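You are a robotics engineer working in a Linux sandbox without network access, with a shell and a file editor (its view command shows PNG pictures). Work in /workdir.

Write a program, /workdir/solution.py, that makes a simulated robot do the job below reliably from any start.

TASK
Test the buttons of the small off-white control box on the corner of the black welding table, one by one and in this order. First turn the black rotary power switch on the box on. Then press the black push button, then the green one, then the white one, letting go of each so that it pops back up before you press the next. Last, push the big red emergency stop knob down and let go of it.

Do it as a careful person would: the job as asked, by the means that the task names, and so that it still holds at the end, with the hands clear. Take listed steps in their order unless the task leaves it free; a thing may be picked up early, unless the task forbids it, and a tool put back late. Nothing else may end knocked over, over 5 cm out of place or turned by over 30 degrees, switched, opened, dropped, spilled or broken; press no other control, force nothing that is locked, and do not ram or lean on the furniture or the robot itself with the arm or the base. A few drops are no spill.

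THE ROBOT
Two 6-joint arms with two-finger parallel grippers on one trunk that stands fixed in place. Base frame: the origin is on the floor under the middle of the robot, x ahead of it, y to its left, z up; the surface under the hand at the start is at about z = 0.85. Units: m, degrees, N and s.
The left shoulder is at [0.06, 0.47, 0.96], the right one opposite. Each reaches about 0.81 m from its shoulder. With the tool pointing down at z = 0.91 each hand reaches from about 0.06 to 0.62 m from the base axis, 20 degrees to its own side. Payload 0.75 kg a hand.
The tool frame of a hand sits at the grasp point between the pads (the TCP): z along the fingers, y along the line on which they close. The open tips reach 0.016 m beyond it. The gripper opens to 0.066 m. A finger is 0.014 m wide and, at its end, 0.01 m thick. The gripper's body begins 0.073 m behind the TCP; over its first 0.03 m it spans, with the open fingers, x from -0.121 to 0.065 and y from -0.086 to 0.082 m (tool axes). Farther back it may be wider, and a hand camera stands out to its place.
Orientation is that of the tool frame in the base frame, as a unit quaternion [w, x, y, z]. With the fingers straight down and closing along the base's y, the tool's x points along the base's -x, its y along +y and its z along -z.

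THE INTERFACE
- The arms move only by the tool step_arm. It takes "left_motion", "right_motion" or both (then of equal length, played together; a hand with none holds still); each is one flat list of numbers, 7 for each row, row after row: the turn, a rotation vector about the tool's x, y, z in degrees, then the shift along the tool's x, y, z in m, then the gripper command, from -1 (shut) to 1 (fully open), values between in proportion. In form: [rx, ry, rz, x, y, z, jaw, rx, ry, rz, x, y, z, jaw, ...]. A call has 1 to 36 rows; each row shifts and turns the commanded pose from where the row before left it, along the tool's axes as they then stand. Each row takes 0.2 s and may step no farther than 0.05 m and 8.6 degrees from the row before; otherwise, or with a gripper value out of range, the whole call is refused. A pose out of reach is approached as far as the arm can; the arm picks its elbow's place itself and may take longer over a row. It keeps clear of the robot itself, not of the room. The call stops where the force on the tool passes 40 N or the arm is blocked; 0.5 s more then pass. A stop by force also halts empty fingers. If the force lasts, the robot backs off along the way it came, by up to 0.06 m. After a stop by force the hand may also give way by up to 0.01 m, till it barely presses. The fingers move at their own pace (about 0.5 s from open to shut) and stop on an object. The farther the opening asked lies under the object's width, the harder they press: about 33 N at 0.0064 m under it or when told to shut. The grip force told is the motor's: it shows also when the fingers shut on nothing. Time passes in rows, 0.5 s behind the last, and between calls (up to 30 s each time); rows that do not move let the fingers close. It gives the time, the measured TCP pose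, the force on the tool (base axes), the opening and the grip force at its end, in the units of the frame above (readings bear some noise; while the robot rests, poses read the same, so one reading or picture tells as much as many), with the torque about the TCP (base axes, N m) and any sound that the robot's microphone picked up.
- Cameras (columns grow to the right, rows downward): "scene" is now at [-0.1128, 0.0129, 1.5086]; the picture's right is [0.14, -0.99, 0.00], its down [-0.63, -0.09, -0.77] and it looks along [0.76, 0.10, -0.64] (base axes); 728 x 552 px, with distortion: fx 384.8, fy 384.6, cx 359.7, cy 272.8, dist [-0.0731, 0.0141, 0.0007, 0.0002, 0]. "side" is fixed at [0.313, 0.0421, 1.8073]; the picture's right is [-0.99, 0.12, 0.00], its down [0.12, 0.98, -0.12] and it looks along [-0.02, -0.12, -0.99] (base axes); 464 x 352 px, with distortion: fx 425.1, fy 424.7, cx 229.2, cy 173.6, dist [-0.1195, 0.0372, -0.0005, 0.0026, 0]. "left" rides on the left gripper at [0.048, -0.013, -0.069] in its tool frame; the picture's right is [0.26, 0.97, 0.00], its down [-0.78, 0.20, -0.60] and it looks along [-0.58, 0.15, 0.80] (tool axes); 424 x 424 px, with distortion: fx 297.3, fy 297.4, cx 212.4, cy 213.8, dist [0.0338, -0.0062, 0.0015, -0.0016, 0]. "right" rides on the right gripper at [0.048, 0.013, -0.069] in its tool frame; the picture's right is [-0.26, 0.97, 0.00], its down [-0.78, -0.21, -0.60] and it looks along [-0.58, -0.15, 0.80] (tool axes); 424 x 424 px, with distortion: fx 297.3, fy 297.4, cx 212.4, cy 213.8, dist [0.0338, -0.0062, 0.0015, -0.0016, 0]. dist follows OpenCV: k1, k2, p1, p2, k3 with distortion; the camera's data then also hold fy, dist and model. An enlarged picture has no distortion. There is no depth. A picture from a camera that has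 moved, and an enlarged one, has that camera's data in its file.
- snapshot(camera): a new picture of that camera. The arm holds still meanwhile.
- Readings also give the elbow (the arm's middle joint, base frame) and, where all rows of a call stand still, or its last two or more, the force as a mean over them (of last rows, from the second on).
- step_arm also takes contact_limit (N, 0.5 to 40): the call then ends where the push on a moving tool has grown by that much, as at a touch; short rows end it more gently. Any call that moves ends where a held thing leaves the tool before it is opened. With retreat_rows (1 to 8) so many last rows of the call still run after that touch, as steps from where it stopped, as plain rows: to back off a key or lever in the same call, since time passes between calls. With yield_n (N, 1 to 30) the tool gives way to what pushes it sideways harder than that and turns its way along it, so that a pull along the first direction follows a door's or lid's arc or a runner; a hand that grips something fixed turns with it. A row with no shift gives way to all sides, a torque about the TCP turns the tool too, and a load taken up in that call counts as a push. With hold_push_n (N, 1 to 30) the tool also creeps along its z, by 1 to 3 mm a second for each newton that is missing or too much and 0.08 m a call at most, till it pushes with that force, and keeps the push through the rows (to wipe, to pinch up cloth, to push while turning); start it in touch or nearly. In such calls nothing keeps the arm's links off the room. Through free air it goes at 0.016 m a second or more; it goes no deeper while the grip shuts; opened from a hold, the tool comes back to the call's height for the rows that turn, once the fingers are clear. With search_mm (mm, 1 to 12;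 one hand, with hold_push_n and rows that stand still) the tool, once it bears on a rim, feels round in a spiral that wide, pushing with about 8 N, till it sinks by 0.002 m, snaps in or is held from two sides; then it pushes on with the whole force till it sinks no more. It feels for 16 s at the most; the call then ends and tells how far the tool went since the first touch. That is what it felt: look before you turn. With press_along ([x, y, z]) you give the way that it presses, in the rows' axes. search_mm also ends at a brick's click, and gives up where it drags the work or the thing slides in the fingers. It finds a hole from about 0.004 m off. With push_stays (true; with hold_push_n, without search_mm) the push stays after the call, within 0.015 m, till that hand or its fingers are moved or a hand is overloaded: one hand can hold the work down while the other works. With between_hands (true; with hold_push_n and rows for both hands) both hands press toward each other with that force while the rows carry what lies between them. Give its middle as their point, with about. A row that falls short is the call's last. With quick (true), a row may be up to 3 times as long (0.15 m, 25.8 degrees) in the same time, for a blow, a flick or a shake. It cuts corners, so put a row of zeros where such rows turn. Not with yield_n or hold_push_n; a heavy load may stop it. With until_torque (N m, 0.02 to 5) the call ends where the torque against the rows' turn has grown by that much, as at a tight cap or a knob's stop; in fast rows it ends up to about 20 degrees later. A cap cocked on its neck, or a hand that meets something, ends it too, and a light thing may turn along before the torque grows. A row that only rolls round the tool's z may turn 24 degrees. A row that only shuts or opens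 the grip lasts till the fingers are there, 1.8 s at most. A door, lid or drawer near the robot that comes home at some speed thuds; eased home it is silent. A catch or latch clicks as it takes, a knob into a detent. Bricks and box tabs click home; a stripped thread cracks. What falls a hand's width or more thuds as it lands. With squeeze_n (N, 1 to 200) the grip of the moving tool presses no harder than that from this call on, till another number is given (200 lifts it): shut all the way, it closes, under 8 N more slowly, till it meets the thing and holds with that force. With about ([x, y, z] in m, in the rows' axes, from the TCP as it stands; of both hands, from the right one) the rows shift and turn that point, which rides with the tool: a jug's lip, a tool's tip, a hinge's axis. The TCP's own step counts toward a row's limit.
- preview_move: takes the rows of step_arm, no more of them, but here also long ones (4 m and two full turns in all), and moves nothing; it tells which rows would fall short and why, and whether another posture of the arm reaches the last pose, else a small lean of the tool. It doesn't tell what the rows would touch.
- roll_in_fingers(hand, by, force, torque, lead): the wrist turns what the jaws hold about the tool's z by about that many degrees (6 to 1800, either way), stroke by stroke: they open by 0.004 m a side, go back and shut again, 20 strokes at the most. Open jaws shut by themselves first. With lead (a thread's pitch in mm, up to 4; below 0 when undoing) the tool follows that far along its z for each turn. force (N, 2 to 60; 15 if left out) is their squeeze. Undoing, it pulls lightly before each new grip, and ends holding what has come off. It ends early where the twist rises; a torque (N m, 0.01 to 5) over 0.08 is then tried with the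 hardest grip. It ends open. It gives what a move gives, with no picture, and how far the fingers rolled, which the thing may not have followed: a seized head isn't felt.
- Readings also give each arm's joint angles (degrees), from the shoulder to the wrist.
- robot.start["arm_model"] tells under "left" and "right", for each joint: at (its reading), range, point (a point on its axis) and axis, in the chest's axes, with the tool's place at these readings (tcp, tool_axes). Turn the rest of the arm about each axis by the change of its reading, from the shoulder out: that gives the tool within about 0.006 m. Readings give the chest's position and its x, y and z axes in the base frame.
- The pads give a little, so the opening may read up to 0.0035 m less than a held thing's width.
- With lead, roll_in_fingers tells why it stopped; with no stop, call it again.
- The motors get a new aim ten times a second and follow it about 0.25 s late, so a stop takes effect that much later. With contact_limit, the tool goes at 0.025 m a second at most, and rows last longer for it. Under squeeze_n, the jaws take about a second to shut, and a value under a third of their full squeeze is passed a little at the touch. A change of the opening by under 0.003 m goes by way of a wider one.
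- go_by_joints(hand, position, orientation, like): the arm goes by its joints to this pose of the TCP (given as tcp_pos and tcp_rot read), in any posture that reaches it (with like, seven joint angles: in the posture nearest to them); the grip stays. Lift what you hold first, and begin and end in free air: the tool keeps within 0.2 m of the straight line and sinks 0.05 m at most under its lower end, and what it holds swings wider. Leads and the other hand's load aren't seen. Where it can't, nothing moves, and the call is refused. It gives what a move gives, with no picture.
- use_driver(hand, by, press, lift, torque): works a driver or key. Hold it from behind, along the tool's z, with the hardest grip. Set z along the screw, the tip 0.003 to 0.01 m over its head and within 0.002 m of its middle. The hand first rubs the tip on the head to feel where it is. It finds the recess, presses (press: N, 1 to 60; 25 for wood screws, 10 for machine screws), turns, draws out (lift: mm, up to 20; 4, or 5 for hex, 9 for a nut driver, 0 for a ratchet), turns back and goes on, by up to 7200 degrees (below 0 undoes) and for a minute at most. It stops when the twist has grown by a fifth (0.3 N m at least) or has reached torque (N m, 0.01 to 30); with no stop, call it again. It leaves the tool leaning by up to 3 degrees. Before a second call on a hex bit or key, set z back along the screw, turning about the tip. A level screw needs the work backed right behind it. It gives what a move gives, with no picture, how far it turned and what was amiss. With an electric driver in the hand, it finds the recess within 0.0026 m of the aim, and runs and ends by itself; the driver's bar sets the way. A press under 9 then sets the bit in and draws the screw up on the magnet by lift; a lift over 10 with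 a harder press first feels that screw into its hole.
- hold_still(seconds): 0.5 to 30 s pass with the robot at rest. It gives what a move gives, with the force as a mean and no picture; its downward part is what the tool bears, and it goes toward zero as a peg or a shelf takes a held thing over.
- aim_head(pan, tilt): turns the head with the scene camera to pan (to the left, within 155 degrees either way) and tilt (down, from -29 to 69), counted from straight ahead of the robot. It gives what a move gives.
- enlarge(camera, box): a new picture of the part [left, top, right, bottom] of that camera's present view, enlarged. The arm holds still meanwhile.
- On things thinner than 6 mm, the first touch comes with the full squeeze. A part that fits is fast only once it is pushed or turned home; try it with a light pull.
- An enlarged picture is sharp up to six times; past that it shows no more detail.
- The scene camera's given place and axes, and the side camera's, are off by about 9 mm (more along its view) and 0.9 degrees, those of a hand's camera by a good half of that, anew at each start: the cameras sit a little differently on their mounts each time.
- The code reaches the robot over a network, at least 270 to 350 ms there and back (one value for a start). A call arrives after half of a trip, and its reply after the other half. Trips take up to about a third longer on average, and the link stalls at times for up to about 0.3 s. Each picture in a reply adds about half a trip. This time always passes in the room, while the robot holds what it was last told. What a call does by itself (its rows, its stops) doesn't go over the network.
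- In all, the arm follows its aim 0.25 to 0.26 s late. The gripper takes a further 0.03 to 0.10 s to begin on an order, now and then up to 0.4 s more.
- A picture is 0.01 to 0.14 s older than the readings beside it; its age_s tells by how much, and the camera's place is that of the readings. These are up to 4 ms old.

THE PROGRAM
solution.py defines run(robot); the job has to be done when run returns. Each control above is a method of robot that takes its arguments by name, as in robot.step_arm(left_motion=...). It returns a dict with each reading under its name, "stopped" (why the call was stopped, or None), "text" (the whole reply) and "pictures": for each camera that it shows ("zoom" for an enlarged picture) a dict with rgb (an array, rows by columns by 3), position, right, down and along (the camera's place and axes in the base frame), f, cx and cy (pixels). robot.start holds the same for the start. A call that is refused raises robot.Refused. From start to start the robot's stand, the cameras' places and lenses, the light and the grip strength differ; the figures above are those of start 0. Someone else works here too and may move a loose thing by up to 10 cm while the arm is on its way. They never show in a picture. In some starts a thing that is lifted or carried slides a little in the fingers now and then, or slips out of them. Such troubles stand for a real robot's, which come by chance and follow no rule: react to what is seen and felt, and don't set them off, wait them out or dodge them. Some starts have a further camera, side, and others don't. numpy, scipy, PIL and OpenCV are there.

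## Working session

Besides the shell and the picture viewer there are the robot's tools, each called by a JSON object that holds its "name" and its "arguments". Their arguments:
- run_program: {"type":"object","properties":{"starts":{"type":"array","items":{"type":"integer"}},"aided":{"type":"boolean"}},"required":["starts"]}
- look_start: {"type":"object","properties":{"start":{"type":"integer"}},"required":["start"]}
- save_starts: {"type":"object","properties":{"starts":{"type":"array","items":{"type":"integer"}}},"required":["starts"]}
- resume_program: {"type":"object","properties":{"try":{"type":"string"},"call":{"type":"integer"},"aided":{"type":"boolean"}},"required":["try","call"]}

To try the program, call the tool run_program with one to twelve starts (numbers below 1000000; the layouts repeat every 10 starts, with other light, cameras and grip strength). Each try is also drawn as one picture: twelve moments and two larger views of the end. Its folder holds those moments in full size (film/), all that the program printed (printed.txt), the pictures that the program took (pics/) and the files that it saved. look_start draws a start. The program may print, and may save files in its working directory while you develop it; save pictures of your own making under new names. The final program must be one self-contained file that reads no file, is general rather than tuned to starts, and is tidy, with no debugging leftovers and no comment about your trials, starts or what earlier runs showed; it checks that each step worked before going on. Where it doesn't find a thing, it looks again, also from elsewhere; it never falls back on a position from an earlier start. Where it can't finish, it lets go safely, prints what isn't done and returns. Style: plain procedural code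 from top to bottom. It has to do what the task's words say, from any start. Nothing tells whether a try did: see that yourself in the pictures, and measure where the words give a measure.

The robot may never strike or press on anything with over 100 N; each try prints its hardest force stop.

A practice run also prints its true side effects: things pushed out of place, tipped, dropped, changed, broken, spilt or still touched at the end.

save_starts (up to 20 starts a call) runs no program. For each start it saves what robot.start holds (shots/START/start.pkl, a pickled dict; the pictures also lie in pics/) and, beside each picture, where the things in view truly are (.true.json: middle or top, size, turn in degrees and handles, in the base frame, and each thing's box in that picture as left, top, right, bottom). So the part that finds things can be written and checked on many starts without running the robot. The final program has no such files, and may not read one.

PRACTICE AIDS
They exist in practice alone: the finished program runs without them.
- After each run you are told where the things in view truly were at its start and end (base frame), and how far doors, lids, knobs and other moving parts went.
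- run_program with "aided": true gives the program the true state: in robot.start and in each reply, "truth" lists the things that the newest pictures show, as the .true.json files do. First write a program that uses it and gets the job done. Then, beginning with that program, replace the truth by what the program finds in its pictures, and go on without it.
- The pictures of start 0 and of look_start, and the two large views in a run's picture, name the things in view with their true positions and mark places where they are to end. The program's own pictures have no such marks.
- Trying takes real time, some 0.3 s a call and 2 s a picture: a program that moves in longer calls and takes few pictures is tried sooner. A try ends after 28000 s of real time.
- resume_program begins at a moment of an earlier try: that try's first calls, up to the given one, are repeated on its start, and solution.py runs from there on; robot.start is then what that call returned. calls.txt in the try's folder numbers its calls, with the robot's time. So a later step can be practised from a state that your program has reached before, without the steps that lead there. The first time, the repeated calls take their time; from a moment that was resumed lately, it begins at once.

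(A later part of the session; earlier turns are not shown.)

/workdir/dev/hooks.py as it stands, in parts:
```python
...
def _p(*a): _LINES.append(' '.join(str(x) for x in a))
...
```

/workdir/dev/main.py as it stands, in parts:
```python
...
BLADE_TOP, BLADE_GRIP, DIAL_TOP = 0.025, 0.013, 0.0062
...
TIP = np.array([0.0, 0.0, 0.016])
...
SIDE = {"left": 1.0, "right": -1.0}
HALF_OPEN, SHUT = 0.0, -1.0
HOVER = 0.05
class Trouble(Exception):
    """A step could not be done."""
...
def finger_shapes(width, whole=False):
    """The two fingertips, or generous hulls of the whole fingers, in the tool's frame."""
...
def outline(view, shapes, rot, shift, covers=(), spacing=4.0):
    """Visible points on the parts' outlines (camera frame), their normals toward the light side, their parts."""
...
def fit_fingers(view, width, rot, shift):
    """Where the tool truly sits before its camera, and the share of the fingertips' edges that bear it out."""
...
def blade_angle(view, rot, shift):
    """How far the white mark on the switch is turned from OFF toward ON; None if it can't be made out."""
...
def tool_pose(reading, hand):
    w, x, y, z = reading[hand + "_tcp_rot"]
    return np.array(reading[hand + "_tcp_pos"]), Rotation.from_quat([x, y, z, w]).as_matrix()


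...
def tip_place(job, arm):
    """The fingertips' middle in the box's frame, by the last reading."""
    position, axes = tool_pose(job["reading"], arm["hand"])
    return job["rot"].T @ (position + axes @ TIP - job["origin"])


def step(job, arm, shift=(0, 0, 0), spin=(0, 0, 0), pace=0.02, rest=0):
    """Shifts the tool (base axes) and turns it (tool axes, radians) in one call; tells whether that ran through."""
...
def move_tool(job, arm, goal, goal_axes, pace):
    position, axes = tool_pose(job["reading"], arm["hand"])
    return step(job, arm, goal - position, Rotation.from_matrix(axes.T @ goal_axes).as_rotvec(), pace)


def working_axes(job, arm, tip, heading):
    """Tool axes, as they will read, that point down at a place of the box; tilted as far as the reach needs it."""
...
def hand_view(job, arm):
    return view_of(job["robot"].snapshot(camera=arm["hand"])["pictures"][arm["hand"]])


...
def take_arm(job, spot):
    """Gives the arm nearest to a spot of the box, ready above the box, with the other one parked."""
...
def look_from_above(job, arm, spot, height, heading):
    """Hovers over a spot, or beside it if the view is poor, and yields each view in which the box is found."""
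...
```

View /workdir/pics/a.png

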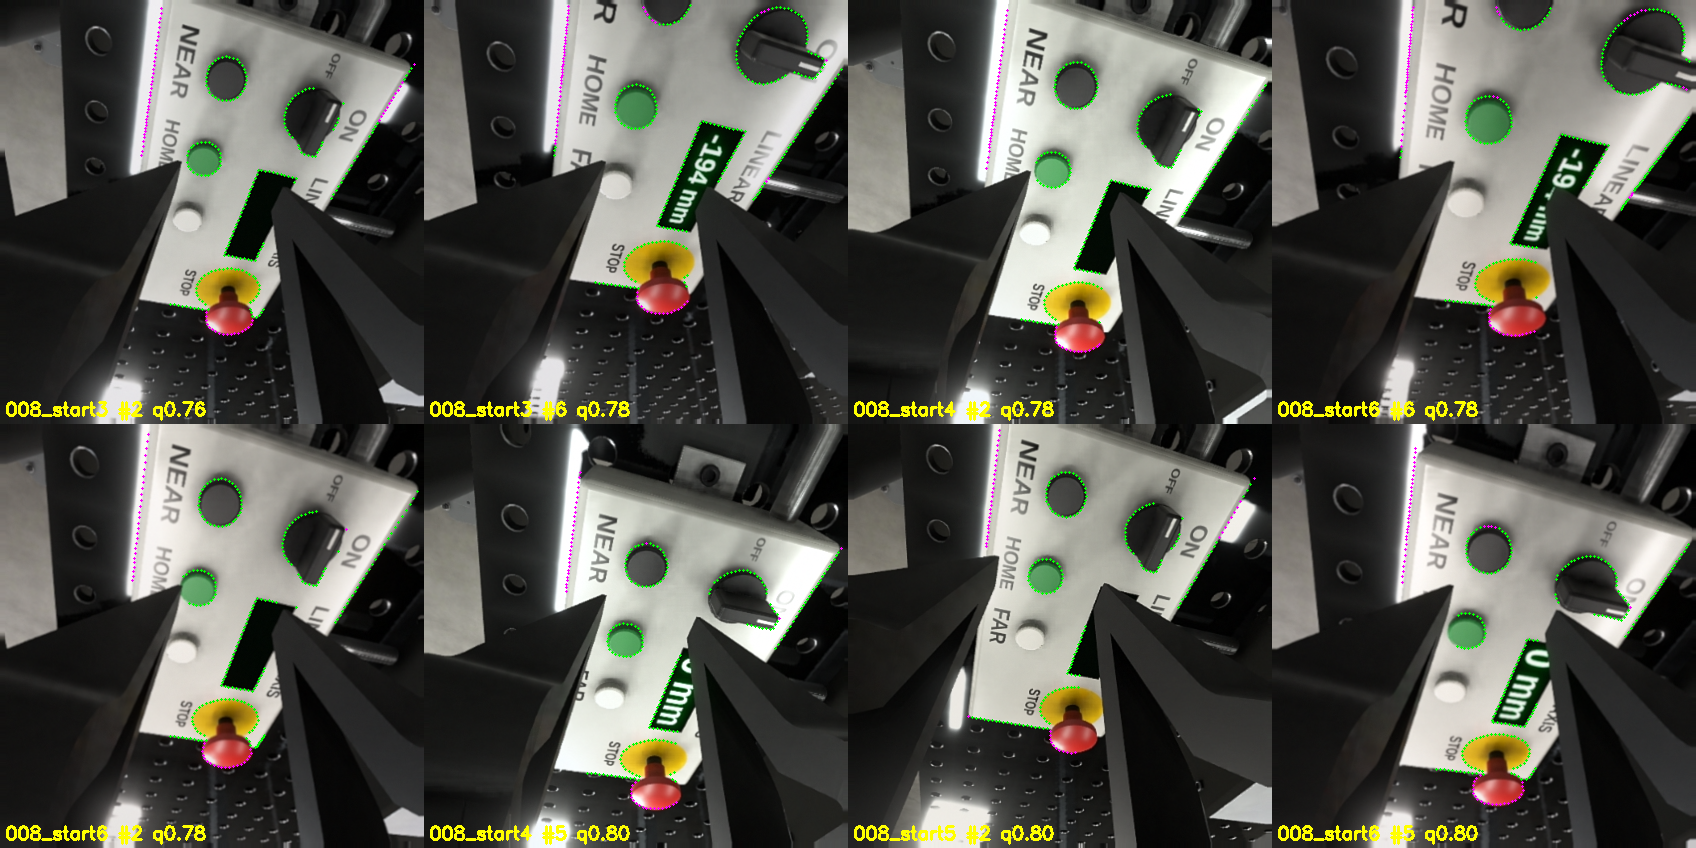

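```bash
cd /workdir && cp dev/main.py dev/main_v2.py && cat > dev/ed.py <<'EOF'
import re
class Ed:
    def __init__(s,p='dev/main.py'): s.p=p; s.s=open(p).read()
    def rep(s,a,b):
        assert s.s.count(a)==1,(s.s.count(a),a)
        s.s=s.s.replace(a,b)
    def fn(s,name,new):
        m=re.search(r'^def '+name+r'\(.*?(?=^\n\n(def |# ---|class )|\Z)',s.s,re.S|re.M)
        s.s=s.s[:m.start()]+new.strip('\n')+'\n'+s.s[m.end():]
    def save(s): open(s.p,'w').write(s.s)
EOF
python - <<'EOF'
import sys; sys.path.insert(0,'dev')
from ed import Ed
e=Ed()
e.rep('''    points = [[x, y, 0.016] for x in (-0.0033, 0.007) for y in (0.0003, 0.0016)]
    points += [[0.0123, 0.0029, -0.011], [-0.0138, 0.0029, -0.011], [0.0123, 0.0122, -0.011], [-0.0104, 0.0122, -0.011]]
''','''    points = [[x, y, 0.0168] for x in (-0.0026, 0.0077) for y in (0.0003, 0.0016)]
    points += [[x, y, -0.0102] for x, y in ((0.013, 0.0029), (-0.0131, 0.0029), (0.013, 0.0122), (-0.0097, 0.0122))]
''')
e.rep('(0.0, -0.172), 0.038, 0.007','(0.0, -0.172), 0.0375, 0.007')
e.rep('''HOVER = 0.05
''','''HOVER = 0.05
FIRM_PUSH, HARDEST_PUSH = 18.0, 32.0
''')
e.rep('Lengths are in m, angles in degrees.','Lengths are in m, angles in degrees, forces in N.')
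e.fn('move_tip','''
def hover(job, arm, tip, heading):
    """Takes the fingertips through free air to a place above the box."""
    tip = np.array(tip, float)
    axes = working_axes(job, arm, tip, heading)
    for _ in range(4):
        through = move_tool(job, arm, job["origin"] + job["rot"] @ tip - axes @ TIP, axes, pace=0.025)
        miss = tip_place(job, arm) - tip
        if through and np.hypot(*miss[:2]) < 0.015 and abs(miss[2]) < 0.025:
            return
    raise Trouble("the hand does not get above the box")
''')
i=e.s.index('def hover(',e.s.index('def hover(')+5); j=e.s.index('def rise(')
e.s=e.s[:i]+e.s[j:]
e.fn('rise','''
def rise(job, arm, height):
    """Lifts the fingertips straight up, to about this height over the face."""
    for _ in range(6):
        gap = height - tip_place(job, arm)[2]
        if gap < 0.012:
            return
        step(job, arm, (0, 0, gap))
    raise Trouble("the hand does not come up from the box")
''')
e.fn('sink','''
def sink(job, arm, spot, height):
    """Lowers the fingertips along a spot's vertical. The joints' friction can double a step, so it goes by halves."""
    for _ in range(20):
        miss = np.r_[spot, height] - tip_place(job, arm)
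        if miss[2] > -0.002:
            return np.hypot(*miss[:2]) < 0.005
        step(job, arm, job["rot"] @ np.r_[0.7 * miss[:2], min(-0.003, 0.45 * miss[2])], pace=0.01)
    return False
''')
e.rep('sink(job, arm, np.zeros(2), BLADE_GRIP, arm["heading"] - job["angle"])','sink(job, arm, (0, 0), BLADE_GRIP)')
e.rep('rise(job, arm, BLADE_TOP + 0.035, arm["heading"] - job["angle"])','rise(job, arm, BLADE_TOP + 0.035)')
e.fn('push_down','''
def push_down(job, arm, spot, bottom):
    """Pushes on a control till it clicks or stands firm at its bottom height. Tells whether it got there."""
    job["clicked"] = False
    for _ in range(24):
        step(job, arm, (0, 0, -0.005))
        left = tip_place(job, arm) - np.r_[spot, bottom]
        push = job["reading"][arm["hand"] + "_contact_force"][2]
        if np.hypot(*left[:2]) > 0.01 or left[2] < -0.006:
            return False
        if job["clicked"] and left[2] < 0.006:
            step(job, arm, (0, 0, -0.007))
            return True
        if push > FIRM_PUSH and left[2] < 0.003:
            return left[2] > -0.003
        if push > HARDEST_PUSH:
            return False
    return False
''')
e.fn('press','''
def press(job, spot, top, travel):
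    """Presses a control all the way down with the shut fingertips, and lifts them off it."""
    arm = take_arm(job, spot)
    for _ in range(3):
        next(look_from_above(job, arm, spot, top + HOVER, arm["heading"]))
        arm["jaw"] = SHUT
        step(job, arm, rest=2)
        pressed = sink(job, arm, spot, top + 0.012) and push_down(job, arm, spot, top - travel)
        rise(job, arm, top + HOVER)
        if pressed:
            return
    raise Trouble("it does not go down")
''')
e.rep(', most=0.03',''); e.rep(', most=0.06','')
e.save()
EOF
sed -n '/^# -* moving/,$p' dev/main.py
```

```text
# ---------------------------------------------------------------- moving

def tool_pose(reading, hand):
    w, x, y, z = reading[hand + "_tcp_rot"]
    return np.array(reading[hand + "_tcp_pos"]), Rotation.from_quat([x, y, z, w]).as_matrix()


def new_arm(start, hand):
    """'rot' and 'mount' place the tool in its camera's frame; 'lean' turns the read axes into the true ones."""
    view = view_of(start["pictures"][hand])
    position, axes = tool_pose(start, hand)
    mount = view["axes"].T @ (position - view["position"])
    return {"hand": hand, "rot": view["axes"].T @ axes, "mount": mount, "true_mount": mount, "lean": np.eye(3),
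            "shoulder": np.add(start["chest position"], start["arm_model"][hand]["point"][1]),
            "heading": -90 * SIDE[hand], "jaw": HALF_OPEN}


def tip_place(job, arm):
    """The fingertips' middle in the box's frame, by the last reading."""
    position, axes = tool_pose(job["reading"], arm["hand"])
    return job["rot"].T @ (position + axes @ TIP - job["origin"])


def step(job, arm, shift=(0, 0, 0), spin=(0, 0, 0), pace=0.02, rest=0):
    """Shifts the tool (base axes) and turns it (tool axes, radians) in one call; tells whether that ran through."""
    axes = tool_pose(job["reading"], arm["hand"])[1]
    shift, spin = np.array(shift, float), np.array(spin, float)
    count = int(np.clip(np.ceil(max(np.linalg.norm(shift) / pace, np.degrees(np.linalg.norm(spin)) / 7)), 1, 32))
    rows = [[*np.degrees(spin) / count, *(axes @ turn(spin * k / count)).T @ shift / count, arm["jaw"]]
            for k in range(count)]
    rows += [[0, 0, 0, 0, 0, 0, arm["jaw"]]] * rest
    job["reading"] = job["robot"].step_arm(**{arm["hand"] + "_motion": np.ravel(rows).tolist()})
    job["clicked"] = job["clicked"] or "click" in str(job["reading"].get("heard"))
    return not job["reading"]["stopped"]


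def move_tool(job, arm, goal, goal_axes, pace):
    position, axes = tool_pose(job["reading"], arm["hand"])
    return step(job, arm, goal - position, Rotation.from_matrix(axes.T @ goal_axes).as_rotvec(), pace)


def working_axes(job, arm, tip, heading):
    """Tool axes, as they will read, that point down at a place of the box; tilted as far as the reach needs it."""
    outward = job["origin"] + job["rot"] @ tip - arm["shoulder"]
    hinge = np.array([outward[1], -outward[0], 0.0]) / np.hypot(*outward[:2])
    for tilt in range(41):
        axes = arm["lean"].T @ turn(hinge * np.radians(tilt)) @ job["rot"] @ yaw(heading) @ DOWN
        if np.linalg.norm(outward - WRIST_TO_TIP * axes[:, 2]) < WRIST_REACH:
            return axes
    raise Trouble("the box is out of reach")


def hover(job, arm, tip, heading):
    """Takes the fingertips through free air to a place above the box."""
    tip = np.array(tip, float)
    axes = working_axes(job, arm, tip, heading)
    for _ in range(4):
        through = move_tool(job, arm, job["origin"] + job["rot"] @ tip - axes @ TIP, axes, pace=0.025)
        miss = tip_place(job, arm) - tip
        if through and np.hypot(*miss[:2]) < 0.015 and abs(miss[2]) < 0.025:
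            return
    raise Trouble("the hand does not get above the box")


def rise(job, arm, height):
    """Lifts the fingertips straight up, to about this height over the face."""
    for _ in range(6):
        gap = height - tip_place(job, arm)[2]
        if gap < 0.012:
            return
        step(job, arm, (0, 0, gap))
    raise Trouble("the hand does not come up from the box")


def sink(job, arm, spot, height):
    """Lowers the fingertips along a spot's vertical. The joints' friction can double a step, so it goes by halves."""
    for _ in range(20):
        miss = np.r_[spot, height] - tip_place(job, arm)
        if miss[2] > -0.002:
            return np.hypot(*miss[:2]) < 0.005
        step(job, arm, job["rot"] @ np.r_[0.7 * miss[:2], min(-0.003, 0.45 * miss[2])], pace=0.01)
    return False


def park(job, arm):
    """Takes a hand that is clear of the box to its own side."""
    goal = arm["shoulder"] + [0.23, -0.06 * SIDE[arm["hand"]], 0.2]
    for _ in range(3):
        if np.linalg.norm(tool_pose(job["reading"], arm["hand"])[0] - goal) < 0.08:
            return
        move_tool(job, arm, goal, yaw(arm["heading"]) @ DOWN, pace=0.035)


# ---------------------------------------------------------------- finding

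def box_in_picture(job, picture):
    """Takes the box's pose from a picture of the head or side camera, if it shows there."""
    view = view_of(picture)
    for rot, origin in box_guesses(view):
        rot, shift = view["axes"].T @ rot, view["axes"].T @ (origin - view["position"])
        rot, shift, fit = fit_box(view, box_shapes(job["angle"]), rot, shift, shift + rot @ FACE_MIDDLE,
                                  (), (1.5, 0.02), (8, 6, 4, 3, 3))
        if fit > 0.6:
            across = view["axes"] @ rot[:, 1]
            job["rot"] = yaw(np.degrees(np.arctan2(-across[0], across[1])))
            job["origin"] = view["position"] + view["axes"] @ shift
            return True
    return False


def find_box(job):
    """Looks for the box with the hands out of the way, turning the head if need be."""
    robot = job["robot"]
    for arm in job["arms"]:
        park(job, arm)
    for camera in ("scene", "side"):
        if camera in robot.start["pictures"] and box_in_picture(job, robot.snapshot(camera=camera)["pictures"][camera]):
            return
    for tilt in (45, 60, 30):
        for pan in (0, 35, -35):
            job["reading"] = robot.aim_head(pan=pan, tilt=tilt)
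            if box_in_picture(job, robot.snapshot(camera="scene")["pictures"]["scene"]):
                return
    raise Trouble("the control box is not to be seen")


def hand_view(job, arm):
    return view_of(job["robot"].snapshot(camera=arm["hand"])["pictures"][arm["hand"]])


def locate(job, arm, view, spread):
    """Fits the box in a hand's picture and corrects its place and the hand's lean. Gives the fit, or None."""
    axes = view["axes"] @ arm["rot"]
    read_tip = view["position"] + view["axes"] @ arm["mount"] + axes @ TIP
    seen_tip = arm["true_mount"] + arm["rot"] @ TIP
    rot = arm["rot"] @ (arm["lean"] @ axes).T @ job["rot"]
    shift = seen_tip - rot @ job["rot"].T @ (read_tip - job["origin"])
    fingers = finger_shapes(job["reading"][arm["hand"] + "_width"], whole=True)
    covers = hulls_of(view, fingers, arm["rot"], arm["true_mount"]).values()
    rot, shift, fit = match_box(view, box_shapes(job["angle"]), rot, shift, seen_tip, covers, spread)
    if fit < 0.65:
        return None
    job["origin"] = read_tip - job["rot"] @ rot.T @ (seen_tip - shift)
    arm["lean"] = job["rot"] @ rot.T @ arm["rot"] @ axes.T
    return rot, shift


def survey(job, arm):
    """Looks at the box from above, and measures the fingertips against its light face. Tells whether both worked."""
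    arm["jaw"] = HALF_OPEN
    y = FACE_MIDDLE[1] + 0.07 * SIDE[arm["hand"]]
    backdrop, looks, measured = 0.0, 0, False
    for x, dy in ((-0.03, 0), (-0.085, 0), (-0.055, 0.01), (-0.02, -0.015), (-0.07, -0.025), (-0.04, 0.03)):
        hover(job, arm, (x, y + dy, 0.085 if looks else 0.12), arm["heading"])
        view = hand_view(job, arm)
        backdrop = np.maximum(backdrop, view["light"])
        width = job["reading"][arm["hand"] + "_width"]
        mount, fit = fit_fingers({**view, "light": backdrop}, width, arm["rot"], arm["mount"])
        if fit > 0.7:
            arm["true_mount"], measured = mount, True
        if locate(job, arm, view, (4.0, 0.01 if looks else 0.025)):
            looks += 1
            if measured and looks >= 3:
                return True
    return False


def take_arm(job, spot):
    """Gives the arm nearest to a spot of the box, ready above the box, with the other one parked."""
    place = job["origin"] + job["rot"] @ np.r_[spot, 0.0]
    arm, other = sorted(job["arms"], key=lambda arm: np.linalg.norm(arm["shoulder"] - place))
    if arm is not job["arm"]:
        park(job, other)
        job["arm"] = arm
        if not survey(job, arm):
            find_box(job)
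            if not survey(job, arm):
                raise Trouble("the hand's camera does not make out the box and the fingertips")
    return arm


def look_from_above(job, arm, spot, height, heading):
    """Hovers over a spot, or beside it if the view is poor, and yields each view in which the box is found."""
    arm["jaw"] = HALF_OPEN
    for dx, dy, dz in ((0, 0, 0), (-0.01, 0.015, 0.015), (0.01, -0.015, 0.03), (-0.02, 0.03, 0.05)):
        hover(job, arm, (spot[0] + dx, spot[1] + dy * SIDE[arm["hand"]], height + dz), heading)
        view = hand_view(job, arm)
        pose = locate(job, arm, view, (2.0, 0.005 + 0.3 * dz))
        if pose:
            yield (view, *pose)
    raise Trouble("the hand's camera does not make out the control")


# ---------------------------------------------------------------- the job

def read_switch(job, arm):
    """Looks at the switch with the jaws set to its expected angle, and gives the angle that is seen."""
    for view, rot, shift in look_from_above(job, arm, (0, 0), BLADE_TOP + 0.04, arm["heading"] - job["angle"]):
        angle = blade_angle(view, rot, shift)
        if angle is not None:
            return 0.0 if angle < 10 else 90.0 if angle > 80 else angle


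def turn_blade(job, arm):
    """Grips the switch's blade from above, turns it clockwise till it clicks in, lets go and rises."""
    hand = arm["hand"]
    if sink(job, arm, (0, 0), BLADE_GRIP):
        for _ in range(8):
            if tip_place(job, arm)[2] < DIAL_TOP + 0.002:
                step(job, arm, (0, 0, 0.003))
        arm["jaw"] = SHUT
        step(job, arm, rest=3)
        if 0.004 < job["reading"][hand + "_width"] < 0.016:
            job["angle"], job["clicked"] = 90.0, False
            goal = working_axes(job, arm, np.array([0, 0, BLADE_GRIP + 0.04]), arm["heading"] - 91)
            for _ in range(5):
                roll = Rotation.from_matrix(tool_pose(job["reading"], hand)[1].T @ goal).as_rotvec()[2]
                if job["clicked"] or roll < np.radians(1):
                    break
                step(job, arm, spin=(0, 0, roll))
        arm["jaw"] = HALF_OPEN
        step(job, arm, rest=3)
    rise(job, arm, BLADE_TOP + 0.035)


def switch_on(job):
    """Turns the switch till its mark is seen at ON."""
    arm = take_arm(job, (0, 0))
    for _ in range(8):
        expected, job["angle"] = job["angle"], read_switch(job, arm)
        if job["angle"] == 90:
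            return
        if abs(job["angle"] - expected) < 10:
            turn_blade(job, arm)
    raise Trouble("the switch does not turn to ON")


def push_down(job, arm, spot, bottom):
    """Pushes on a control till it clicks or stands firm at its bottom height. Tells whether it got there."""
    job["clicked"] = False
    for _ in range(24):
        step(job, arm, (0, 0, -0.005))
        left = tip_place(job, arm) - np.r_[spot, bottom]
        push = job["reading"][arm["hand"] + "_contact_force"][2]
        if np.hypot(*left[:2]) > 0.01 or left[2] < -0.006:
            return False
        if job["clicked"] and left[2] < 0.006:
            step(job, arm, (0, 0, -0.007))
            return True
        if push > FIRM_PUSH and left[2] < 0.003:
            return left[2] > -0.003
        if push > HARDEST_PUSH:
            return False
    return False


def press(job, spot, top, travel):
    """Presses a control all the way down with the shut fingertips, and lifts them off it."""
    arm = take_arm(job, spot)
    for _ in range(3):
        next(look_from_above(job, arm, spot, top + HOVER, arm["heading"]))
        arm["jaw"] = SHUT
        step(job, arm, rest=2)
        pressed = sink(job, arm, spot, top + 0.012) and push_down(job, arm, spot, top - travel)
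        rise(job, arm, top + HOVER)
        if pressed:
            return
    raise Trouble("it does not go down")


def withdraw(job):
    """Lets go, lifts the working hand and takes it away from the box."""
    arm = job["arm"]
    if arm is None:
        return
    if tip_place(job, arm)[2] < KNOB_TOP + 0.03:
        if job["reading"][arm["hand"] + "_width"] > 0.003:
            arm["jaw"] = HALF_OPEN
            step(job, arm, rest=3)
        step(job, arm, (0, 0, 0.08))
    park(job, arm)


def run(robot):
    job = {"robot": robot, "reading": robot.start, "arms": [new_arm(robot.start, hand) for hand in SIDE],
           "arm": None, "angle": 0.0, "clicked": False}
    to_do = ["power switch", *(name + " button" for name in BUTTONS), "emergency stop"]
    try:
        if not box_in_picture(job, robot.start["pictures"]["scene"]):
            find_box(job)
        switch_on(job)
        print("done:", to_do.pop(0))
        for spot in BUTTONS.values():
            press(job, spot, BUTTON_TOP, BUTTON_TRAVEL)
            print("done:", to_do.pop(0))
        press(job, KNOB, KNOB_TOP, KNOB_TRAVEL)
        print("done:", to_do.pop(0))
    except (Trouble, robot.Refused) as trouble:
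        print(f"stopped at the {to_do[0]}: {trouble}. Not done: {', '.join(to_do)}")
    try:
        withdraw(job)
    except robot.Refused as refusal:
        print("the hand could not be taken away:", refusal)
```

```bash
cd /workdir && python - <<'EOF'
import sys; sys.path.insert(0,'dev')
from ed import Ed
e=Ed()
e.rep('for z in steps[::4]])','for z in 1.5 * steps[::3]])')
e.rep('''        left = tip_place(job, arm) - np.r_[spot, bottom]
        push = job["reading"][arm["hand"] + "_contact_force"][2]
        if np.hypot(*left[:2]) > 0.01 or left[2] < -0.006:
            return False
        if job["clicked"] and left[2] < 0.006:
            step(job, arm, (0, 0, -0.007))
            return True
        if push > FIRM_PUSH and left[2] < 0.003:
            return left[2] > -0.003
''','''        x, y, above = tip_place(job, arm) - np.r_[spot, bottom]
        push = job["reading"][arm["hand"] + "_contact_force"][2]
        if np.hypot(x, y) > 0.01 or above < -0.006:
            return False
        if job["clicked"] and above < 0.006:
            step(job, arm, (0, 0, -0.007))
            return True
        if push > FIRM_PUSH and above < 0.003:
            return above > -0.003
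''')
e.save()
EOF
cat > dev/faults.py <<'EOF'

# ======== injected faults
_n = {'bip': 0, 'roll': 0, 'loc': 0}
_bip2, _step2, _locate2 = box_in_picture, step, locate
def box_in_picture(job, pic):
    _n['bip'] += 1
    if _n['bip'] <= 4: _p('FAULT box hidden'); return False
    return _bip2(job, pic)
def step(job, arm, shift=(0, 0, 0), spin=(0, 0, 0), *a, **k):
    half = spin[0] == 0 and spin[2] > 1 and _n['roll'] == 0
    if half: _n['roll'] = 1; spin = (0, 0, 0.85); _p('FAULT half turn')
    o = _step2(job, arm, shift, spin, *a, **k)
    job['clicked'] = bool(half)
    return o
def locate(job, arm, view, spread):
    _n['loc'] += 1
    if _n['loc'] in (1, 5, 10, 11, 13, 14, 15): _p('FAULT look'); return None
    return _locate2(job, arm, view, spread)
EOF
cat dev/main.py dev/hooks.py dev/faults.py > solution.py; python -c "import solution"
```

```text
(no output)
```

{"name": "run_program", "arguments": {"starts": [7,8,9], "aided": true}}

```text
start 7: the program ran to its end; ended at 170 s after 131 calls; force stops 0; side effects: none; picture: runs/009_start7/film.png
truly, at the start (base frame, m): axis power switch middle [0.49, 0.105, 0.915], turned to 0.0 degrees (shut 0.0, open 90.0); axis near button middle [0.435, 0.112, 0.91], slid to -0.0 (shut 0.0, open 0.004); axis home button middle [0.435, 0.062, 0.91], slid to -0.0 (shut 0.0, open 0.004); axis far button middle [0.435, 0.012, 0.91], slid to -0.0 (shut 0.0, open 0.004); emergency stop knob middle [0.49, -0.066, 0.932], slid to 0.0 (shut 0.0, open 0.007)
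truly, at the end (base frame, m): axis power switch middle [0.49, 0.105, 0.915], turned to 90.0 degrees (shut 0.0, open 90.0); axis near button middle [0.435, 0.112, 0.91], slid to -0.0 (shut 0.0, open 0.004); axis home button middle [0.435, 0.062, 0.91], slid to -0.0 (shut 0.0, open 0.004); axis far button middle [0.435, 0.012, 0.91], slid to -0.0 (shut 0.0, open 0.004); emergency stop knob middle [0.49, -0.066, 0.925], slid to 0.007 (shut 0.0, open 0.007)
truly, parts that move: axis power switch turns from 0 (shut) to 90 (open) degrees: 0 at the start, 0 to 90 on the way, 90 at the end; axis near button slides from 0 (shut) to 4 (open) mm: -0 at the start, -0 to 4 on the way, -0 at the end; axis home button slides from 0 (shut) to 4 (open) mm: -0 at the start, -0 to 4 on the way, -0 at the end; axis far button slides from 0 (shut) to 4 (open) mm: -0 at the start, -0 to 4 on the way, -0 at the end; emergency stop knob slides from 0 (shut) to 7 (open) mm: 0 at the start, 0 to 7 on the way, 7 at the end; axis carriage slides from 0 (shut) to 1300 (open) mm: -172.4 at the start, -196.2 to -158.4 on the way, -158.4 at the end
done: power switch
done: black button
done: green button
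done: white button
done: emergency stop

start 8: the program ran to its end; ended at 178 s after 133 calls; force stops 0; side effects: none; picture: runs/009_start8/film.png
truly, at the start (base frame, m): axis power switch middle [0.44, 0.105, 0.915], turned to 0.0 degrees (shut 0.0, open 90.0); axis near button middle [0.385, 0.112, 0.91], slid to -0.0 (shut 0.0, open 0.004); axis home button middle [0.385, 0.062, 0.91], slid to -0.0 (shut 0.0, open 0.004); axis far button middle [0.385, 0.012, 0.91], slid to -0.0 (shut 0.0, open 0.004); emergency stop knob middle [0.44, -0.066, 0.932], slid to 0.0 (shut 0.0, open 0.007)
truly, at the end (base frame, m): axis power switch middle [0.44, 0.105, 0.915], turned to 90.0 degrees (shut 0.0, open 90.0); axis near button middle [0.385, 0.112, 0.91], slid to -0.0 (shut 0.0, open 0.004); axis home button middle [0.385, 0.062, 0.91], slid to -0.0 (shut 0.0, open 0.004); axis far button middle [0.385, 0.012, 0.91], slid to -0.0 (shut 0.0, open 0.004); emergency stop knob middle [0.44, -0.066, 0.925], slid to 0.007 (shut 0.0, open 0.007)
truly, parts that move: axis power switch turns from 0 (shut) to 90 (open) degrees: 0 at the start, 0 to 90 on the way, 90 at the end; axis near button slides from 0 (shut) to 4 (open) mm: -0 at the start, -0 to 4 on the way, -0 at the end; axis home button slides from 0 (shut) to 4 (open) mm: -0 at the start, -0 to 4 on the way, -0 at the end; axis far button slides from 0 (shut) to 4 (open) mm: -0 at the start, -0 to 4 on the way, -0 at the end; emergency stop knob slides from 0 (shut) to 7 (open) mm: 0 at the start, 0 to 7 on the way, 7 at the end; axis carriage slides from 0 (shut) to 1300 (open) mm: -196.2 at the start, -196.2 to -171.8 on the way, -171.8 at the end
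done: power switch
done: black button
done: green button
done: white button
done: emergency stop

start 9: the program ran to its end; ended at 170 s after 134 calls; force stops 0; side effects: none; picture: runs/009_start9/film.png
truly, at the start (base frame, m): axis power switch middle [0.44, 0.055, 0.915], turned to 0.0 degrees (shut 0.0, open 90.0); axis near button middle [0.385, 0.062, 0.91], slid to -0.0 (shut 0.0, open 0.004); axis home button middle [0.385, 0.012, 0.91], slid to -0.0 (shut 0.0, open 0.004); axis far button middle [0.385, -0.038, 0.91], slid to -0.0 (shut 0.0, open 0.004); emergency stop knob middle [0.44, -0.117, 0.932], slid to 0.0 (shut 0.0, open 0.007)
truly, at the end (base frame, m): axis power switch middle [0.44, 0.055, 0.915], turned to 90.0 degrees (shut 0.0, open 90.0); axis near button middle [0.385, 0.062, 0.91], slid to -0.0 (shut 0.0, open 0.004); axis home button middle [0.385, 0.012, 0.91], slid to -0.0 (shut 0.0, open 0.004); axis far button middle [0.385, -0.038, 0.91], slid to -0.0 (shut 0.0, open 0.004); emergency stop knob middle [0.44, -0.117, 0.925], slid to 0.007 (shut 0.0, open 0.007)
truly, parts that move: axis power switch turns from 0 (shut) to 90 (open) degrees: 0 at the start, 0 to 90 on the way, 90 at the end; axis near button slides from 0 (shut) to 4 (open) mm: -0 at the start, -0 to 4 on the way, -0 at the end; axis home button slides from 0 (shut) to 4 (open) mm: -0 at the start, -0 to 4 on the way, -0 at the end; axis far button slides from 0 (shut) to 4 (open) mm: -0 at the start, -0 to 4 on the way, -0 at the end; emergency stop knob slides from 0 (shut) to 7 (open) mm: 0 at the start, 0 to 7 on the way, 7 at the end; axis carriage slides from 0 (shut) to 1300 (open) mm: -196.2 at the start, -196.2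 to -177.6 on the way, -177.6 at the end
done: power switch
done: black button
done: green button
done: white button
done: emergency stop
```

```bash
cd /workdir && cut -c1-215 runs/009_start7/trace.txt | sed 's/the force on the tool passed its limit.*measured one//; s/ d \[[^]]*\] \[[^]]*\]//; s/Tz.*elb/elb/' | grep -v -E "step.*\[(0.0|90.0), -0.0, -0.0, -0.0, 0.0(, -19[0-9.]*)?\]$"
```

```text
FAULT box hidden
FAULT box hidden
FAULT box hidden
FAULT box hidden
scene True [498.8 110.9 900.6] 0.1
  fingers [ 5.  -4.3 -4.3] q 0.31 0.0331
FAULT look
  fingers [ 6.  -4.2 -6.8] q 0.72 0.0331
  look l q 0.90 tip [-72.  -12.  108.5] origin [491.6 103.6 905.2] change [-7.1 -7.2  4.6] lean [-0.2  1.2 -0. ] 
  fingers [ 6.  -4.2 -6.8] q 0.78 0.0331
  look l q 0.89 tip [-59.7  -3.2  90.4] origin [491.9 102.9 906.4] change [ 0.3 -0.7  1.1] lean [-0.4  1.1  0.1] 
  fingers [ 6.  -4.2 -6.9] q 0.78 0.0331
  look l q 0.92 tip [-22.8 -27.3  85.1] origin [491.4 103.1 905.5] change [-0.5  0.1 -0.8] lean [-0.2  1.4  0.2] 
FAULT look
  look l q 0.87 tip [-10.1  12.5  65.8] origin [491.7 103.3 905.6] change [0.3 0.2 0.1] lean [-0.3  1.3  0.2] 
  blade 0.0
FAULT half turn
  step l 35.1 -> tip [-0.6 -0.4 14.2] F [18.8, -15.8, 12.4] 28 elb 41.8   [48.2, -0.0, -0.0, -0.0, 0.0]
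  step l 37.4 -> tip [-0.7 -0.3 14.3] F [-0.1, 1.1, 0.0] 1 elb 41.9   [48.4, -0.0, -0.0, -0.0, 0.0]
  step l 38.9 -> tip [-1.1 -0.1 62.1] F [-24.5, 20.9, -8.8] 33 elb 29.4   [48.4, -0.0, -0.0, -0.0, 0.0]
  step l 40.9 -> tip [ 1.  -1.3 46.8] F [28.2, -24.1, 7.0] 38 elb 36.6   [48.4, -0.0, -0.0, -0.0, 0.0]
  look l q 0.91 tip [ 0.4 -0.4 46.5] origin [492.2 102.5 905.9] change [ 0.6 -0.8  0.3] lean [0.2 1.1 0.2] 
  blade 48.0
  step l 43.6 -> tip [-0.7 -0.  63.7] F [23.6, -18.8, 4.4] 30 elb 39.0   [48.4, -0.0, -0.0, -0.0, 0.0]
  look l q 0.99 tip [-0.5  0.  63.7] origin [492.  102.4 905.9] change [-0.2 -0.   0.1] lean [-0.5  1.3  0.2] 
  blade 49.0
  step l 45.8 -> tip [-0.3  0.  42.9] F [27.5, -22.6, 6.3] 36 elb 44.5   [48.4, -0.0, -0.0, -0.0, 0.0]
  step l 47.0 -> tip [ 0.3 -0.6 31.7] F [24.1, -20.0, 5.0] 32 elb 46.9   [48.4, -0.0, -0.0, -0.0, 0.0]
  step l 48.1 -> tip [-0.2  0.1 21. ] F [24.3, -21.2, 3.8] 32 elb 49.0   [48.4, -0.0, -0.0, -0.0, 0.0]
  step l 49.2 -> tip [ 0.1 -0.2 19.7] F [22.8, -19.6, 4.1] 30 elb 49.4   [48.4, -0.0, -0.0, -0.0, 0.0]
  step l 50.2 -> tip [ 1.  -0.9 19.3] F [20.3, -18.6, 4.2] 28 elb 49.6   [48.4, -0.0, -0.0, -0.0, 0.0]
  step l 51.3 -> tip [-0.3  0.2 12.2] F [23.1, -20.6, 2.7] 31 elb 50.9   [48.4, -0.0, -0.0, -0.0, 0.0]
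  step l 53.6 -> tip [-0.5  0.8 12.4] F [8.5, -9.4, 0.3] 13 elb 51.0   [48.2, -0.0, -0.0, -0.0, 0.0]
  look l q 0.99 tip [ 1.1  2.1 78.2] origin [492.  102.1 906.1] change [-0.1 -0.3  0.2] lean [-0.1  1.2  0.2] 
  blade 90.0
PRESS ((-0.055, 0.007), 0.008, 0.004)
FAULT look
FAULT look
  look l q 0.91 tip [-46.2  -5.2 103.3] origin [491.9 103.  905.6] change [-0.1  0.9 -0.5] lean [-0.2  1.3  0.1] 
  step l 83.2 -> tip [-54.4   7.    6.2] F [12.4, -12.0, 5.0] 18 elb 65.6   [90.0, 1.5, -0.0, -0.0, 0.0]
  step l 84.3 -> tip [-54.4   6.9   3.6] F [13.9, -13.9, 10.0] 22 elb 66.3  click [90.0, 4.0, -0.0, -0.0, 0.0]
  step l 85.3 -> tip [-54.3   6.8   3.6] F [9.8, -12.5, 12.7] 20 elb 66.9   [90.0, 4.0, -0.0, -0.0, 0.0, -172.4]
  step l 86.4 -> tip [-54.3   6.8   3.5] F [7.8, -9.4, 16.4] 20 elb 67.5   [90.0, 4.0, -0.0, -0.0, 0.0, -196.2]
  step l 87.5 -> tip [-54.1   6.7   3.4] F [4.3, -5.9, 19.6] 21 elb 67.7   [90.0, 4.0, -0.0, -0.0, 0.0, -196.2]
PRESS ((-0.055, -0.043), 0.008, 0.004)
FAULT look
FAULT look
FAULT look
  look l q 0.94 tip [-73.5 -18.7 114. ] origin [492.  103.  905.8] change [ 0.1 -0.   0.2] lean [-0.2  1.3  0. ] 
  step l 112.0 -> tip [-55.  -43.6   6.5] F [7.9, -8.1, 7.6] 14 elb 51.9   [90.0, -0.0, 1.4, -0.0, 0.0, -196.2]
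  step l 113.1 -> tip [-54.7 -43.6   3.7] F [9.7, -12.3, 13.1] 20 elb 52.5  click [90.0, -0.0, 4.0, -0.0, 0.0, -158.4]
  step l 114.2 -> tip [-54.7 -43.7   3.6] F [12.6, -14.2, 16.7] 25 elb 53.4   [90.0, -0.0, 4.0, -0.0, 0.0]
  step l 115.2 -> tip [-54.6 -43.7   3.5] F [11.0, -11.8, 20.9] 26 elb 54.0   [90.0, -0.0, 4.0, -0.0, 0.0]
PRESS ((-0.055, -0.093), 0.008, 0.004)
  look l q 0.93 tip [-51.7 -88.9  59.4] origin [490.6 103.  905.8] change [-1.4  0.   0. ] lean [0.1 1.9 0.3] 
  step l 128.2 -> tip [-55.4 -94.8   8.5] F [14.9, -17.5, 5.7] 24 elb 48.0   [90.0, -0.0, -0.0, 1.3, 0.0]
  step l 129.2 -> tip [-55.4 -94.8   5.4] F [11.4, -12.7, 5.3] 18 elb 48.6  click [90.0, -0.0, -0.0, 4.0, 0.0]
  step l 130.3 -> tip [-55.2 -94.9   5. ] F [14.1, -16.3, 11.8] 25 elb 49.2   [90.0, -0.0, -0.0, 4.0, 0.0]
  step l 131.3 -> tip [-55.2 -94.9   4.9] F [13.7, -13.6, 13.8] 24 elb 49.8   [90.0, -0.0, -0.0, 4.0, 0.0]
  step l 132.4 -> tip [-55.1 -95.1   5. ] F [11.5, -11.8, 16.9] 24 elb 50.7   [90.0, -0.0, -0.0, 4.0, 0.0]
  step l 133.5 -> tip [-55.  -95.4   5. ] F [8.3, -10.2, 19.4] 23 elb 51.6   [90.0, -0.0, -0.0, 4.0, 0.0]
PRESS ((0.0, -0.172), 0.0375, 0.007)
  fingers [-10.2  -3.1  28.4] q 0.19 0.0329
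  look r q 0.96 tip [ -30.5 -156.6  111.4] origin [491.4 101.  910.6] change [ 0.8 -2.   4.7] lean [-1.1 -0.9  1.6] 
  fingers [ 4.2 -3.2 -4.2] q 0.63 0.0329
  look r q 0.93 tip [ -81.5 -154.2   89.2] origin [491.5 101.6 910.5] change [ 0.1  0.6 -0.1] lean [-0.5 -0.9  1.7] 
  fingers [ 4.1 -3.2 -4.4] q 0.88 0.0329
  look r q 0.92 tip [ -56.1 -147.    88.2] origin [488.8 105.8 906.5] change [-2.7  4.2 -4. ] lean [-0.9 -0.8  1.6] 
  look r q 0.97 tip [  -0.5 -171.9   86. ] origin [489.2 105.6 906.4] change [ 0.4 -0.2 -0.1] lean [-1.  -1.1  1.6] 
  step r 158.2 -> tip [  -0.1 -172.2   39. ] F [23.1, 20.2, 9.2] 32 elb 47.3   [90.0, -0.0, -0.0, -0.0, 0.1]
  step r 159.3 -> tip [  -0.  -172.1   38.6] F [20.2, 17.7, 10.3] 29 elb 48.2   [90.0, -0.0, -0.0, -0.0, 0.3]
  step r 160.4 -> tip [  -0.2 -172.    37. ] F [16.1, 15.9, 8.7] 24 elb 49.1   [90.0, -0.0, -0.0, -0.0, 2.0]
  step r 161.4 -> tip [   0.3 -171.8   31.9] F [18.7, 17.3, 11.2] 28 elb 50.1  click [90.0, -0.0, -0.0, -0.0, 7.0]
  step r 162.5 -> tip [   0.2 -171.8   31.8] F [14.8, 14.7, 12.9] 25 elb 50.9   [90.0, -0.0, -0.0, -0.0, 7.0]
  step r 163.6 -> tip [   0.3 -171.7   31.8] F [13.6, 12.4, 15.8] 24 elb 51.8   [90.0, -0.0, -0.0, -0.0, 7.0]
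  step r 164.6 -> tip [   0.9 -171.1   31.9] F [10.8, 9.1, 19.2] 24 elb 52.1   [90.0, -0.0, -0.0, -0.0, 7.0]
  step r 166.1 -> tip [  -1.1 -173.1   76.4] F [-22.0, -21.1, -9.7] 32 elb 42.2   [90.0, -0.0, -0.0, -0.0, 7.0]
  step r 169.5 -> tip [-195.1 -510.9  235.6] F [9.7, 3.1, 7.6] 13 elb 90.5   [90.0, -0.0, -0.0, -0.0, 7.0]
```

```bash
cd /workdir && cp dev/main.py dev/main_v3.py && python - <<'EOF'
import sys; sys.path.insert(0,'dev')
from ed import Ed
e=Ed()
e.rep('''HOVER = 0.05
FIRM_PUSH, HARDEST_PUSH = 18.0, 32.0
''','''HOVER = 0.05
LOOKOUTS = ((0, 0, 0), (-0.01, 0.015, 0.015), (0.01, -0.015, 0.03), (-0.02, 0.03, 0.05))
FIRM_PUSH, HARDEST_PUSH = 18.0, 32.0
''')
e.rep('''def step(job, arm, shift=(0, 0, 0), spin=(0, 0, 0), pace=0.02, rest=0):
    """Shifts the tool (base axes) and turns it (tool axes, radians) in one call; tells whether that ran through."""
''','''def push_of(job, arm):
    return job["reading"][arm["hand"] + "_contact_force"][2]


def width_of(job, arm):
    return job["reading"][arm["hand"] + "_width"]


def step(job, arm, shift=(0, 0, 0), spin=(0, 0, 0), pace=0.02, rest=0):
    """Shifts the tool (base axes) and turns it (tool axes, radians) in one call, and listens for a click."""
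''')
e.rep('''    return not job["reading"]["stopped"]
''','')
e.rep('    return step(job, arm, goal - position','    step(job, arm, goal - position')
e.fn('hover','''
def hover(job, arm, tip, heading):
    """Takes the fingertips through free air to a place above the box."""
    tip = np.array(tip, float)
    axes = working_axes(job, arm, tip, heading)
    for _ in range(4):
        move_tool(job, arm, job["origin"] + job["rot"] @ tip - axes @ TIP, axes, pace=0.025)
        miss = tip_place(job, arm) - tip
        twist = Rotation.from_matrix(axes.T @ tool_pose(job["reading"], arm["hand"])[1]).magnitude()
        if np.hypot(*miss[:2]) < 0.015 and abs(miss[2]) < 0.022 and twist < np.radians(6):
            return
    raise Trouble("the hand does not get above the box")
''')
e.rep('''            return np.hypot(*miss[:2]) < 0.005
''','''            return np.hypot(*miss[:2]) < 0.005
        if push_of(job, arm) > FIRM_PUSH:
            return False
''')
e.rep('finger_shapes(job["reading"][arm["hand"] + "_width"], whole=True)','finger_shapes(width_of(job, arm), whole=True)')
e.rep('''        width = job["reading"][arm["hand"] + "_width"]
        mount, fit = fit_fingers({**view, "light": backdrop}, width, arm["rot"], arm["mount"])
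''','''        mount, fit = fit_fingers({**view, "light": backdrop}, width_of(job, arm), arm["rot"], arm["mount"])
''')
e.rep('''    """Looks at the box from above, and measures the fingertips against its light face. Tells whether both worked."""
''','''    """Looks at the box from above, and measures the fingertips against its light face. Tells whether both worked.

    The dark fingers stand still in the hand's pictures, so the lightest of several pictures shows their outline.
    """
''')
e.fn('look_from_above','''
def look_from_above(job, arm, spot, height, heading, skip=0):
    """Hovers over a spot, or beside it if the view is poor. Gives the view and the box's pose in it."""
    arm["jaw"] = HALF_OPEN
    for dx, dy, dz in LOOKOUTS[skip:]:
        hover(job, arm, (spot[0] + dx, spot[1] + dy * SIDE[arm["hand"]], height + dz), heading)
        view = hand_view(job, arm)
        pose = locate(job, arm, view, (2.0, 0.005 + 0.3 * dz))
        if pose:
            return (view, *pose)
    raise Trouble("the hand's camera does not make out the control")
''')
e.fn('read_switch','''
def read_switch(job, arm):
    """Looks at the switch with the jaws set to its expected angle, and gives the angle that is seen."""
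    heading = arm["heading"] - job["angle"]
    for skip in range(len(LOOKOUTS)):
        angle = blade_angle(*look_from_above(job, arm, (0, 0), BLADE_TOP + 0.04, heading, skip))
        if angle is not None:
            return 0.0 if angle < 10 else 90.0 if angle > 83 else angle
    raise Trouble("the switch's mark is not to be made out")
''')
e.fn('turn_blade','''
def turn_blade(job, arm):
    """Grips the switch's blade from above, turns it clockwise till it clicks in, lets go and rises."""
    if sink(job, arm, (0, 0), BLADE_GRIP):
        for _ in range(8):
            if tip_place(job, arm)[2] > DIAL_TOP + 0.002:
                break
            step(job, arm, (0, 0, 0.003))
        set_jaws(job, arm, SHUT)
        if 0.004 < width_of(job, arm) < 0.016:
            job["angle"], job["clicked"] = 90.0, False
            goal = working_axes(job, arm, np.array([0, 0, BLADE_TOP + 0.04]), arm["heading"] - 91)
            for _ in range(5):
                roll = Rotation.from_matrix(tool_pose(job["reading"], arm["hand"])[1].T @ goal).as_rotvec()[2]
                if job["clicked"] or roll < np.radians(1):
                    break
                step(job, arm, spin=(0, 0, roll))
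        set_jaws(job, arm, HALF_OPEN)
    rise(job, arm, BLADE_TOP + 0.035)
''')
e.rep('''def move_tool(''','''def set_jaws(job, arm, jaw):
    arm["jaw"] = jaw
    step(job, arm, rest=3)


def move_tool(''')
e.rep('''        push = job["reading"][arm["hand"] + "_contact_force"][2]
''','')
e.rep('if push > FIRM_PUSH and','if push_of(job, arm) > FIRM_PUSH and')
e.rep('if push > HARDEST_PUSH','if push_of(job, arm) > HARDEST_PUSH')
e.rep('''        next(look_from_above(job, arm, spot, top + HOVER, arm["heading"]))
        arm["jaw"] = SHUT
        step(job, arm, rest=2)
''','''        look_from_above(job, arm, spot, top + HOVER, arm["heading"])
        set_jaws(job, arm, SHUT)
''')
e.rep('''        if job["reading"][arm["hand"] + "_width"] > 0.003:
            arm["jaw"] = HALF_OPEN
            step(job, arm, rest=3)
''','''        if width_of(job, arm) > 0.003:
            set_jaws(job, arm, HALF_OPEN)
''')
e.save()
EOF
python -m pyflakes dev/main.py; awk 'length>120' dev/main.py; cat dev/main.py dev/hooks.py > solution.py; python -c "import solution"; python dev/rep.py 009 | grep -E "==|bottoms|turn|maxF|grip"
```

```text
== 009_start7 FAULT box hidden
python3.13: No module named pyflakes
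Traceback (most recent call last):
  File "/workdir/dev/rep.py", line 10, in <module>
    print('  change at turn',[vec('change',L[i-1]).tolist() for i in b[1:]], 'later', max(float(np.abs(vec('change',l)).max()) for l in [L[i+2] for i,x in enumerate(L) if x.startswith('PRESS') and L[i+2].startswith('  look')][1:]))
                                                                                      ~~~^^^^^^^^^^^^^^^^^^^^^^^^^^^^^^^^^^^^^^^^^^^^^^^^^^^^^^^^^^^^^^^^^^^^^^^^^^^^^^^^^^^^^^^^^^^^^^^^^^^^^^^^^^^^^^^^^^^^^^^^^^^^^^^^^^^^^^^^^^^^^
ValueError: max() iterable argument is empty
```

{"name": "save_starts", "arguments": {"starts": [20,21,22,23,24,25,26,27,28,29,30,31,32,33,34,35,36,37,38,39]}}

```text
shots/20: start.pkl, pics/000_scene.true.json, pics/000_right.true.json, pics/000_left.true.json, pics/000_side.true.json
shots/21: start.pkl, pics/000_scene.true.json, pics/000_right.true.json, pics/000_left.true.json, pics/000_side.true.json
shots/22: start.pkl, pics/000_scene.true.json, pics/000_right.true.json, pics/000_left.true.json, pics/000_side.true.json
shots/23: start.pkl, pics/000_scene.true.json, pics/000_right.true.json, pics/000_left.true.json, pics/000_side.true.json
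shots/24: start.pkl, pics/000_scene.true.json, pics/000_right.true.json, pics/000_left.true.json, pics/000_side.true.json
shots/25: start.pkl, pics/000_scene.true.json, pics/000_right.true.json, pics/000_left.true.json, pics/000_side.true.json
shots/26: start.pkl, pics/000_scene.true.json, pics/000_right.true.json, pics/000_left.true.json, pics/000_side.true.json
shots/27: start.pkl, pics/000_scene.true.json, pics/000_right.true.json, pics/000_left.true.json, pics/000_side.true.json
shots/28: start.pkl, pics/000_scene.true.json, pics/000_right.true.json, pics/000_left.true.json, pics/000_side.true.json
shots/29: start.pkl, pics/000_scene.true.json, pics/000_right.true.json, pics/000_left.true.json, pics/000_side.true.json
shots/30: start.pkl, pics/000_scene.true.json, pics/000_right.true.json, pics/000_left.true.json, pics/000_side.true.json
shots/31: start.pkl, pics/000_scene.true.json, pics/000_right.true.json, pics/000_left.true.json, pics/000_side.true.json
shots/32: start.pkl, pics/000_scene.true.json, pics/000_right.true.json, pics/000_left.true.json, pics/000_side.true.json
shots/33: start.pkl, pics/000_scene.true.json, pics/000_right.true.json, pics/000_left.true.json, pics/000_side.true.json
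shots/34: start.pkl, pics/000_scene.true.json, pics/000_right.true.json, pics/000_left.true.json, pics/000_side.true.json
shots/35: start.pkl, pics/000_scene.true.json, pics/000_right.true.json, pics/000_left.true.json, pics/000_side.true.json
shots/36: start.pkl, pics/000_scene.true.json, pics/000_right.true.json, pics/000_left.true.json, pics/000_side.true.json
shots/37: start.pkl, pics/000_scene.true.json, pics/000_right.true.json, pics/000_left.true.json, pics/000_side.true.json
shots/38: start.pkl, pics/000_scene.true.json, pics/000_right.true.json, pics/000_left.true.json, pics/000_side.true.json
shots/39: start.pkl, pics/000_scene.true.json, pics/000_right.true.json, pics/000_left.true.json, pics/000_side.true.json
```

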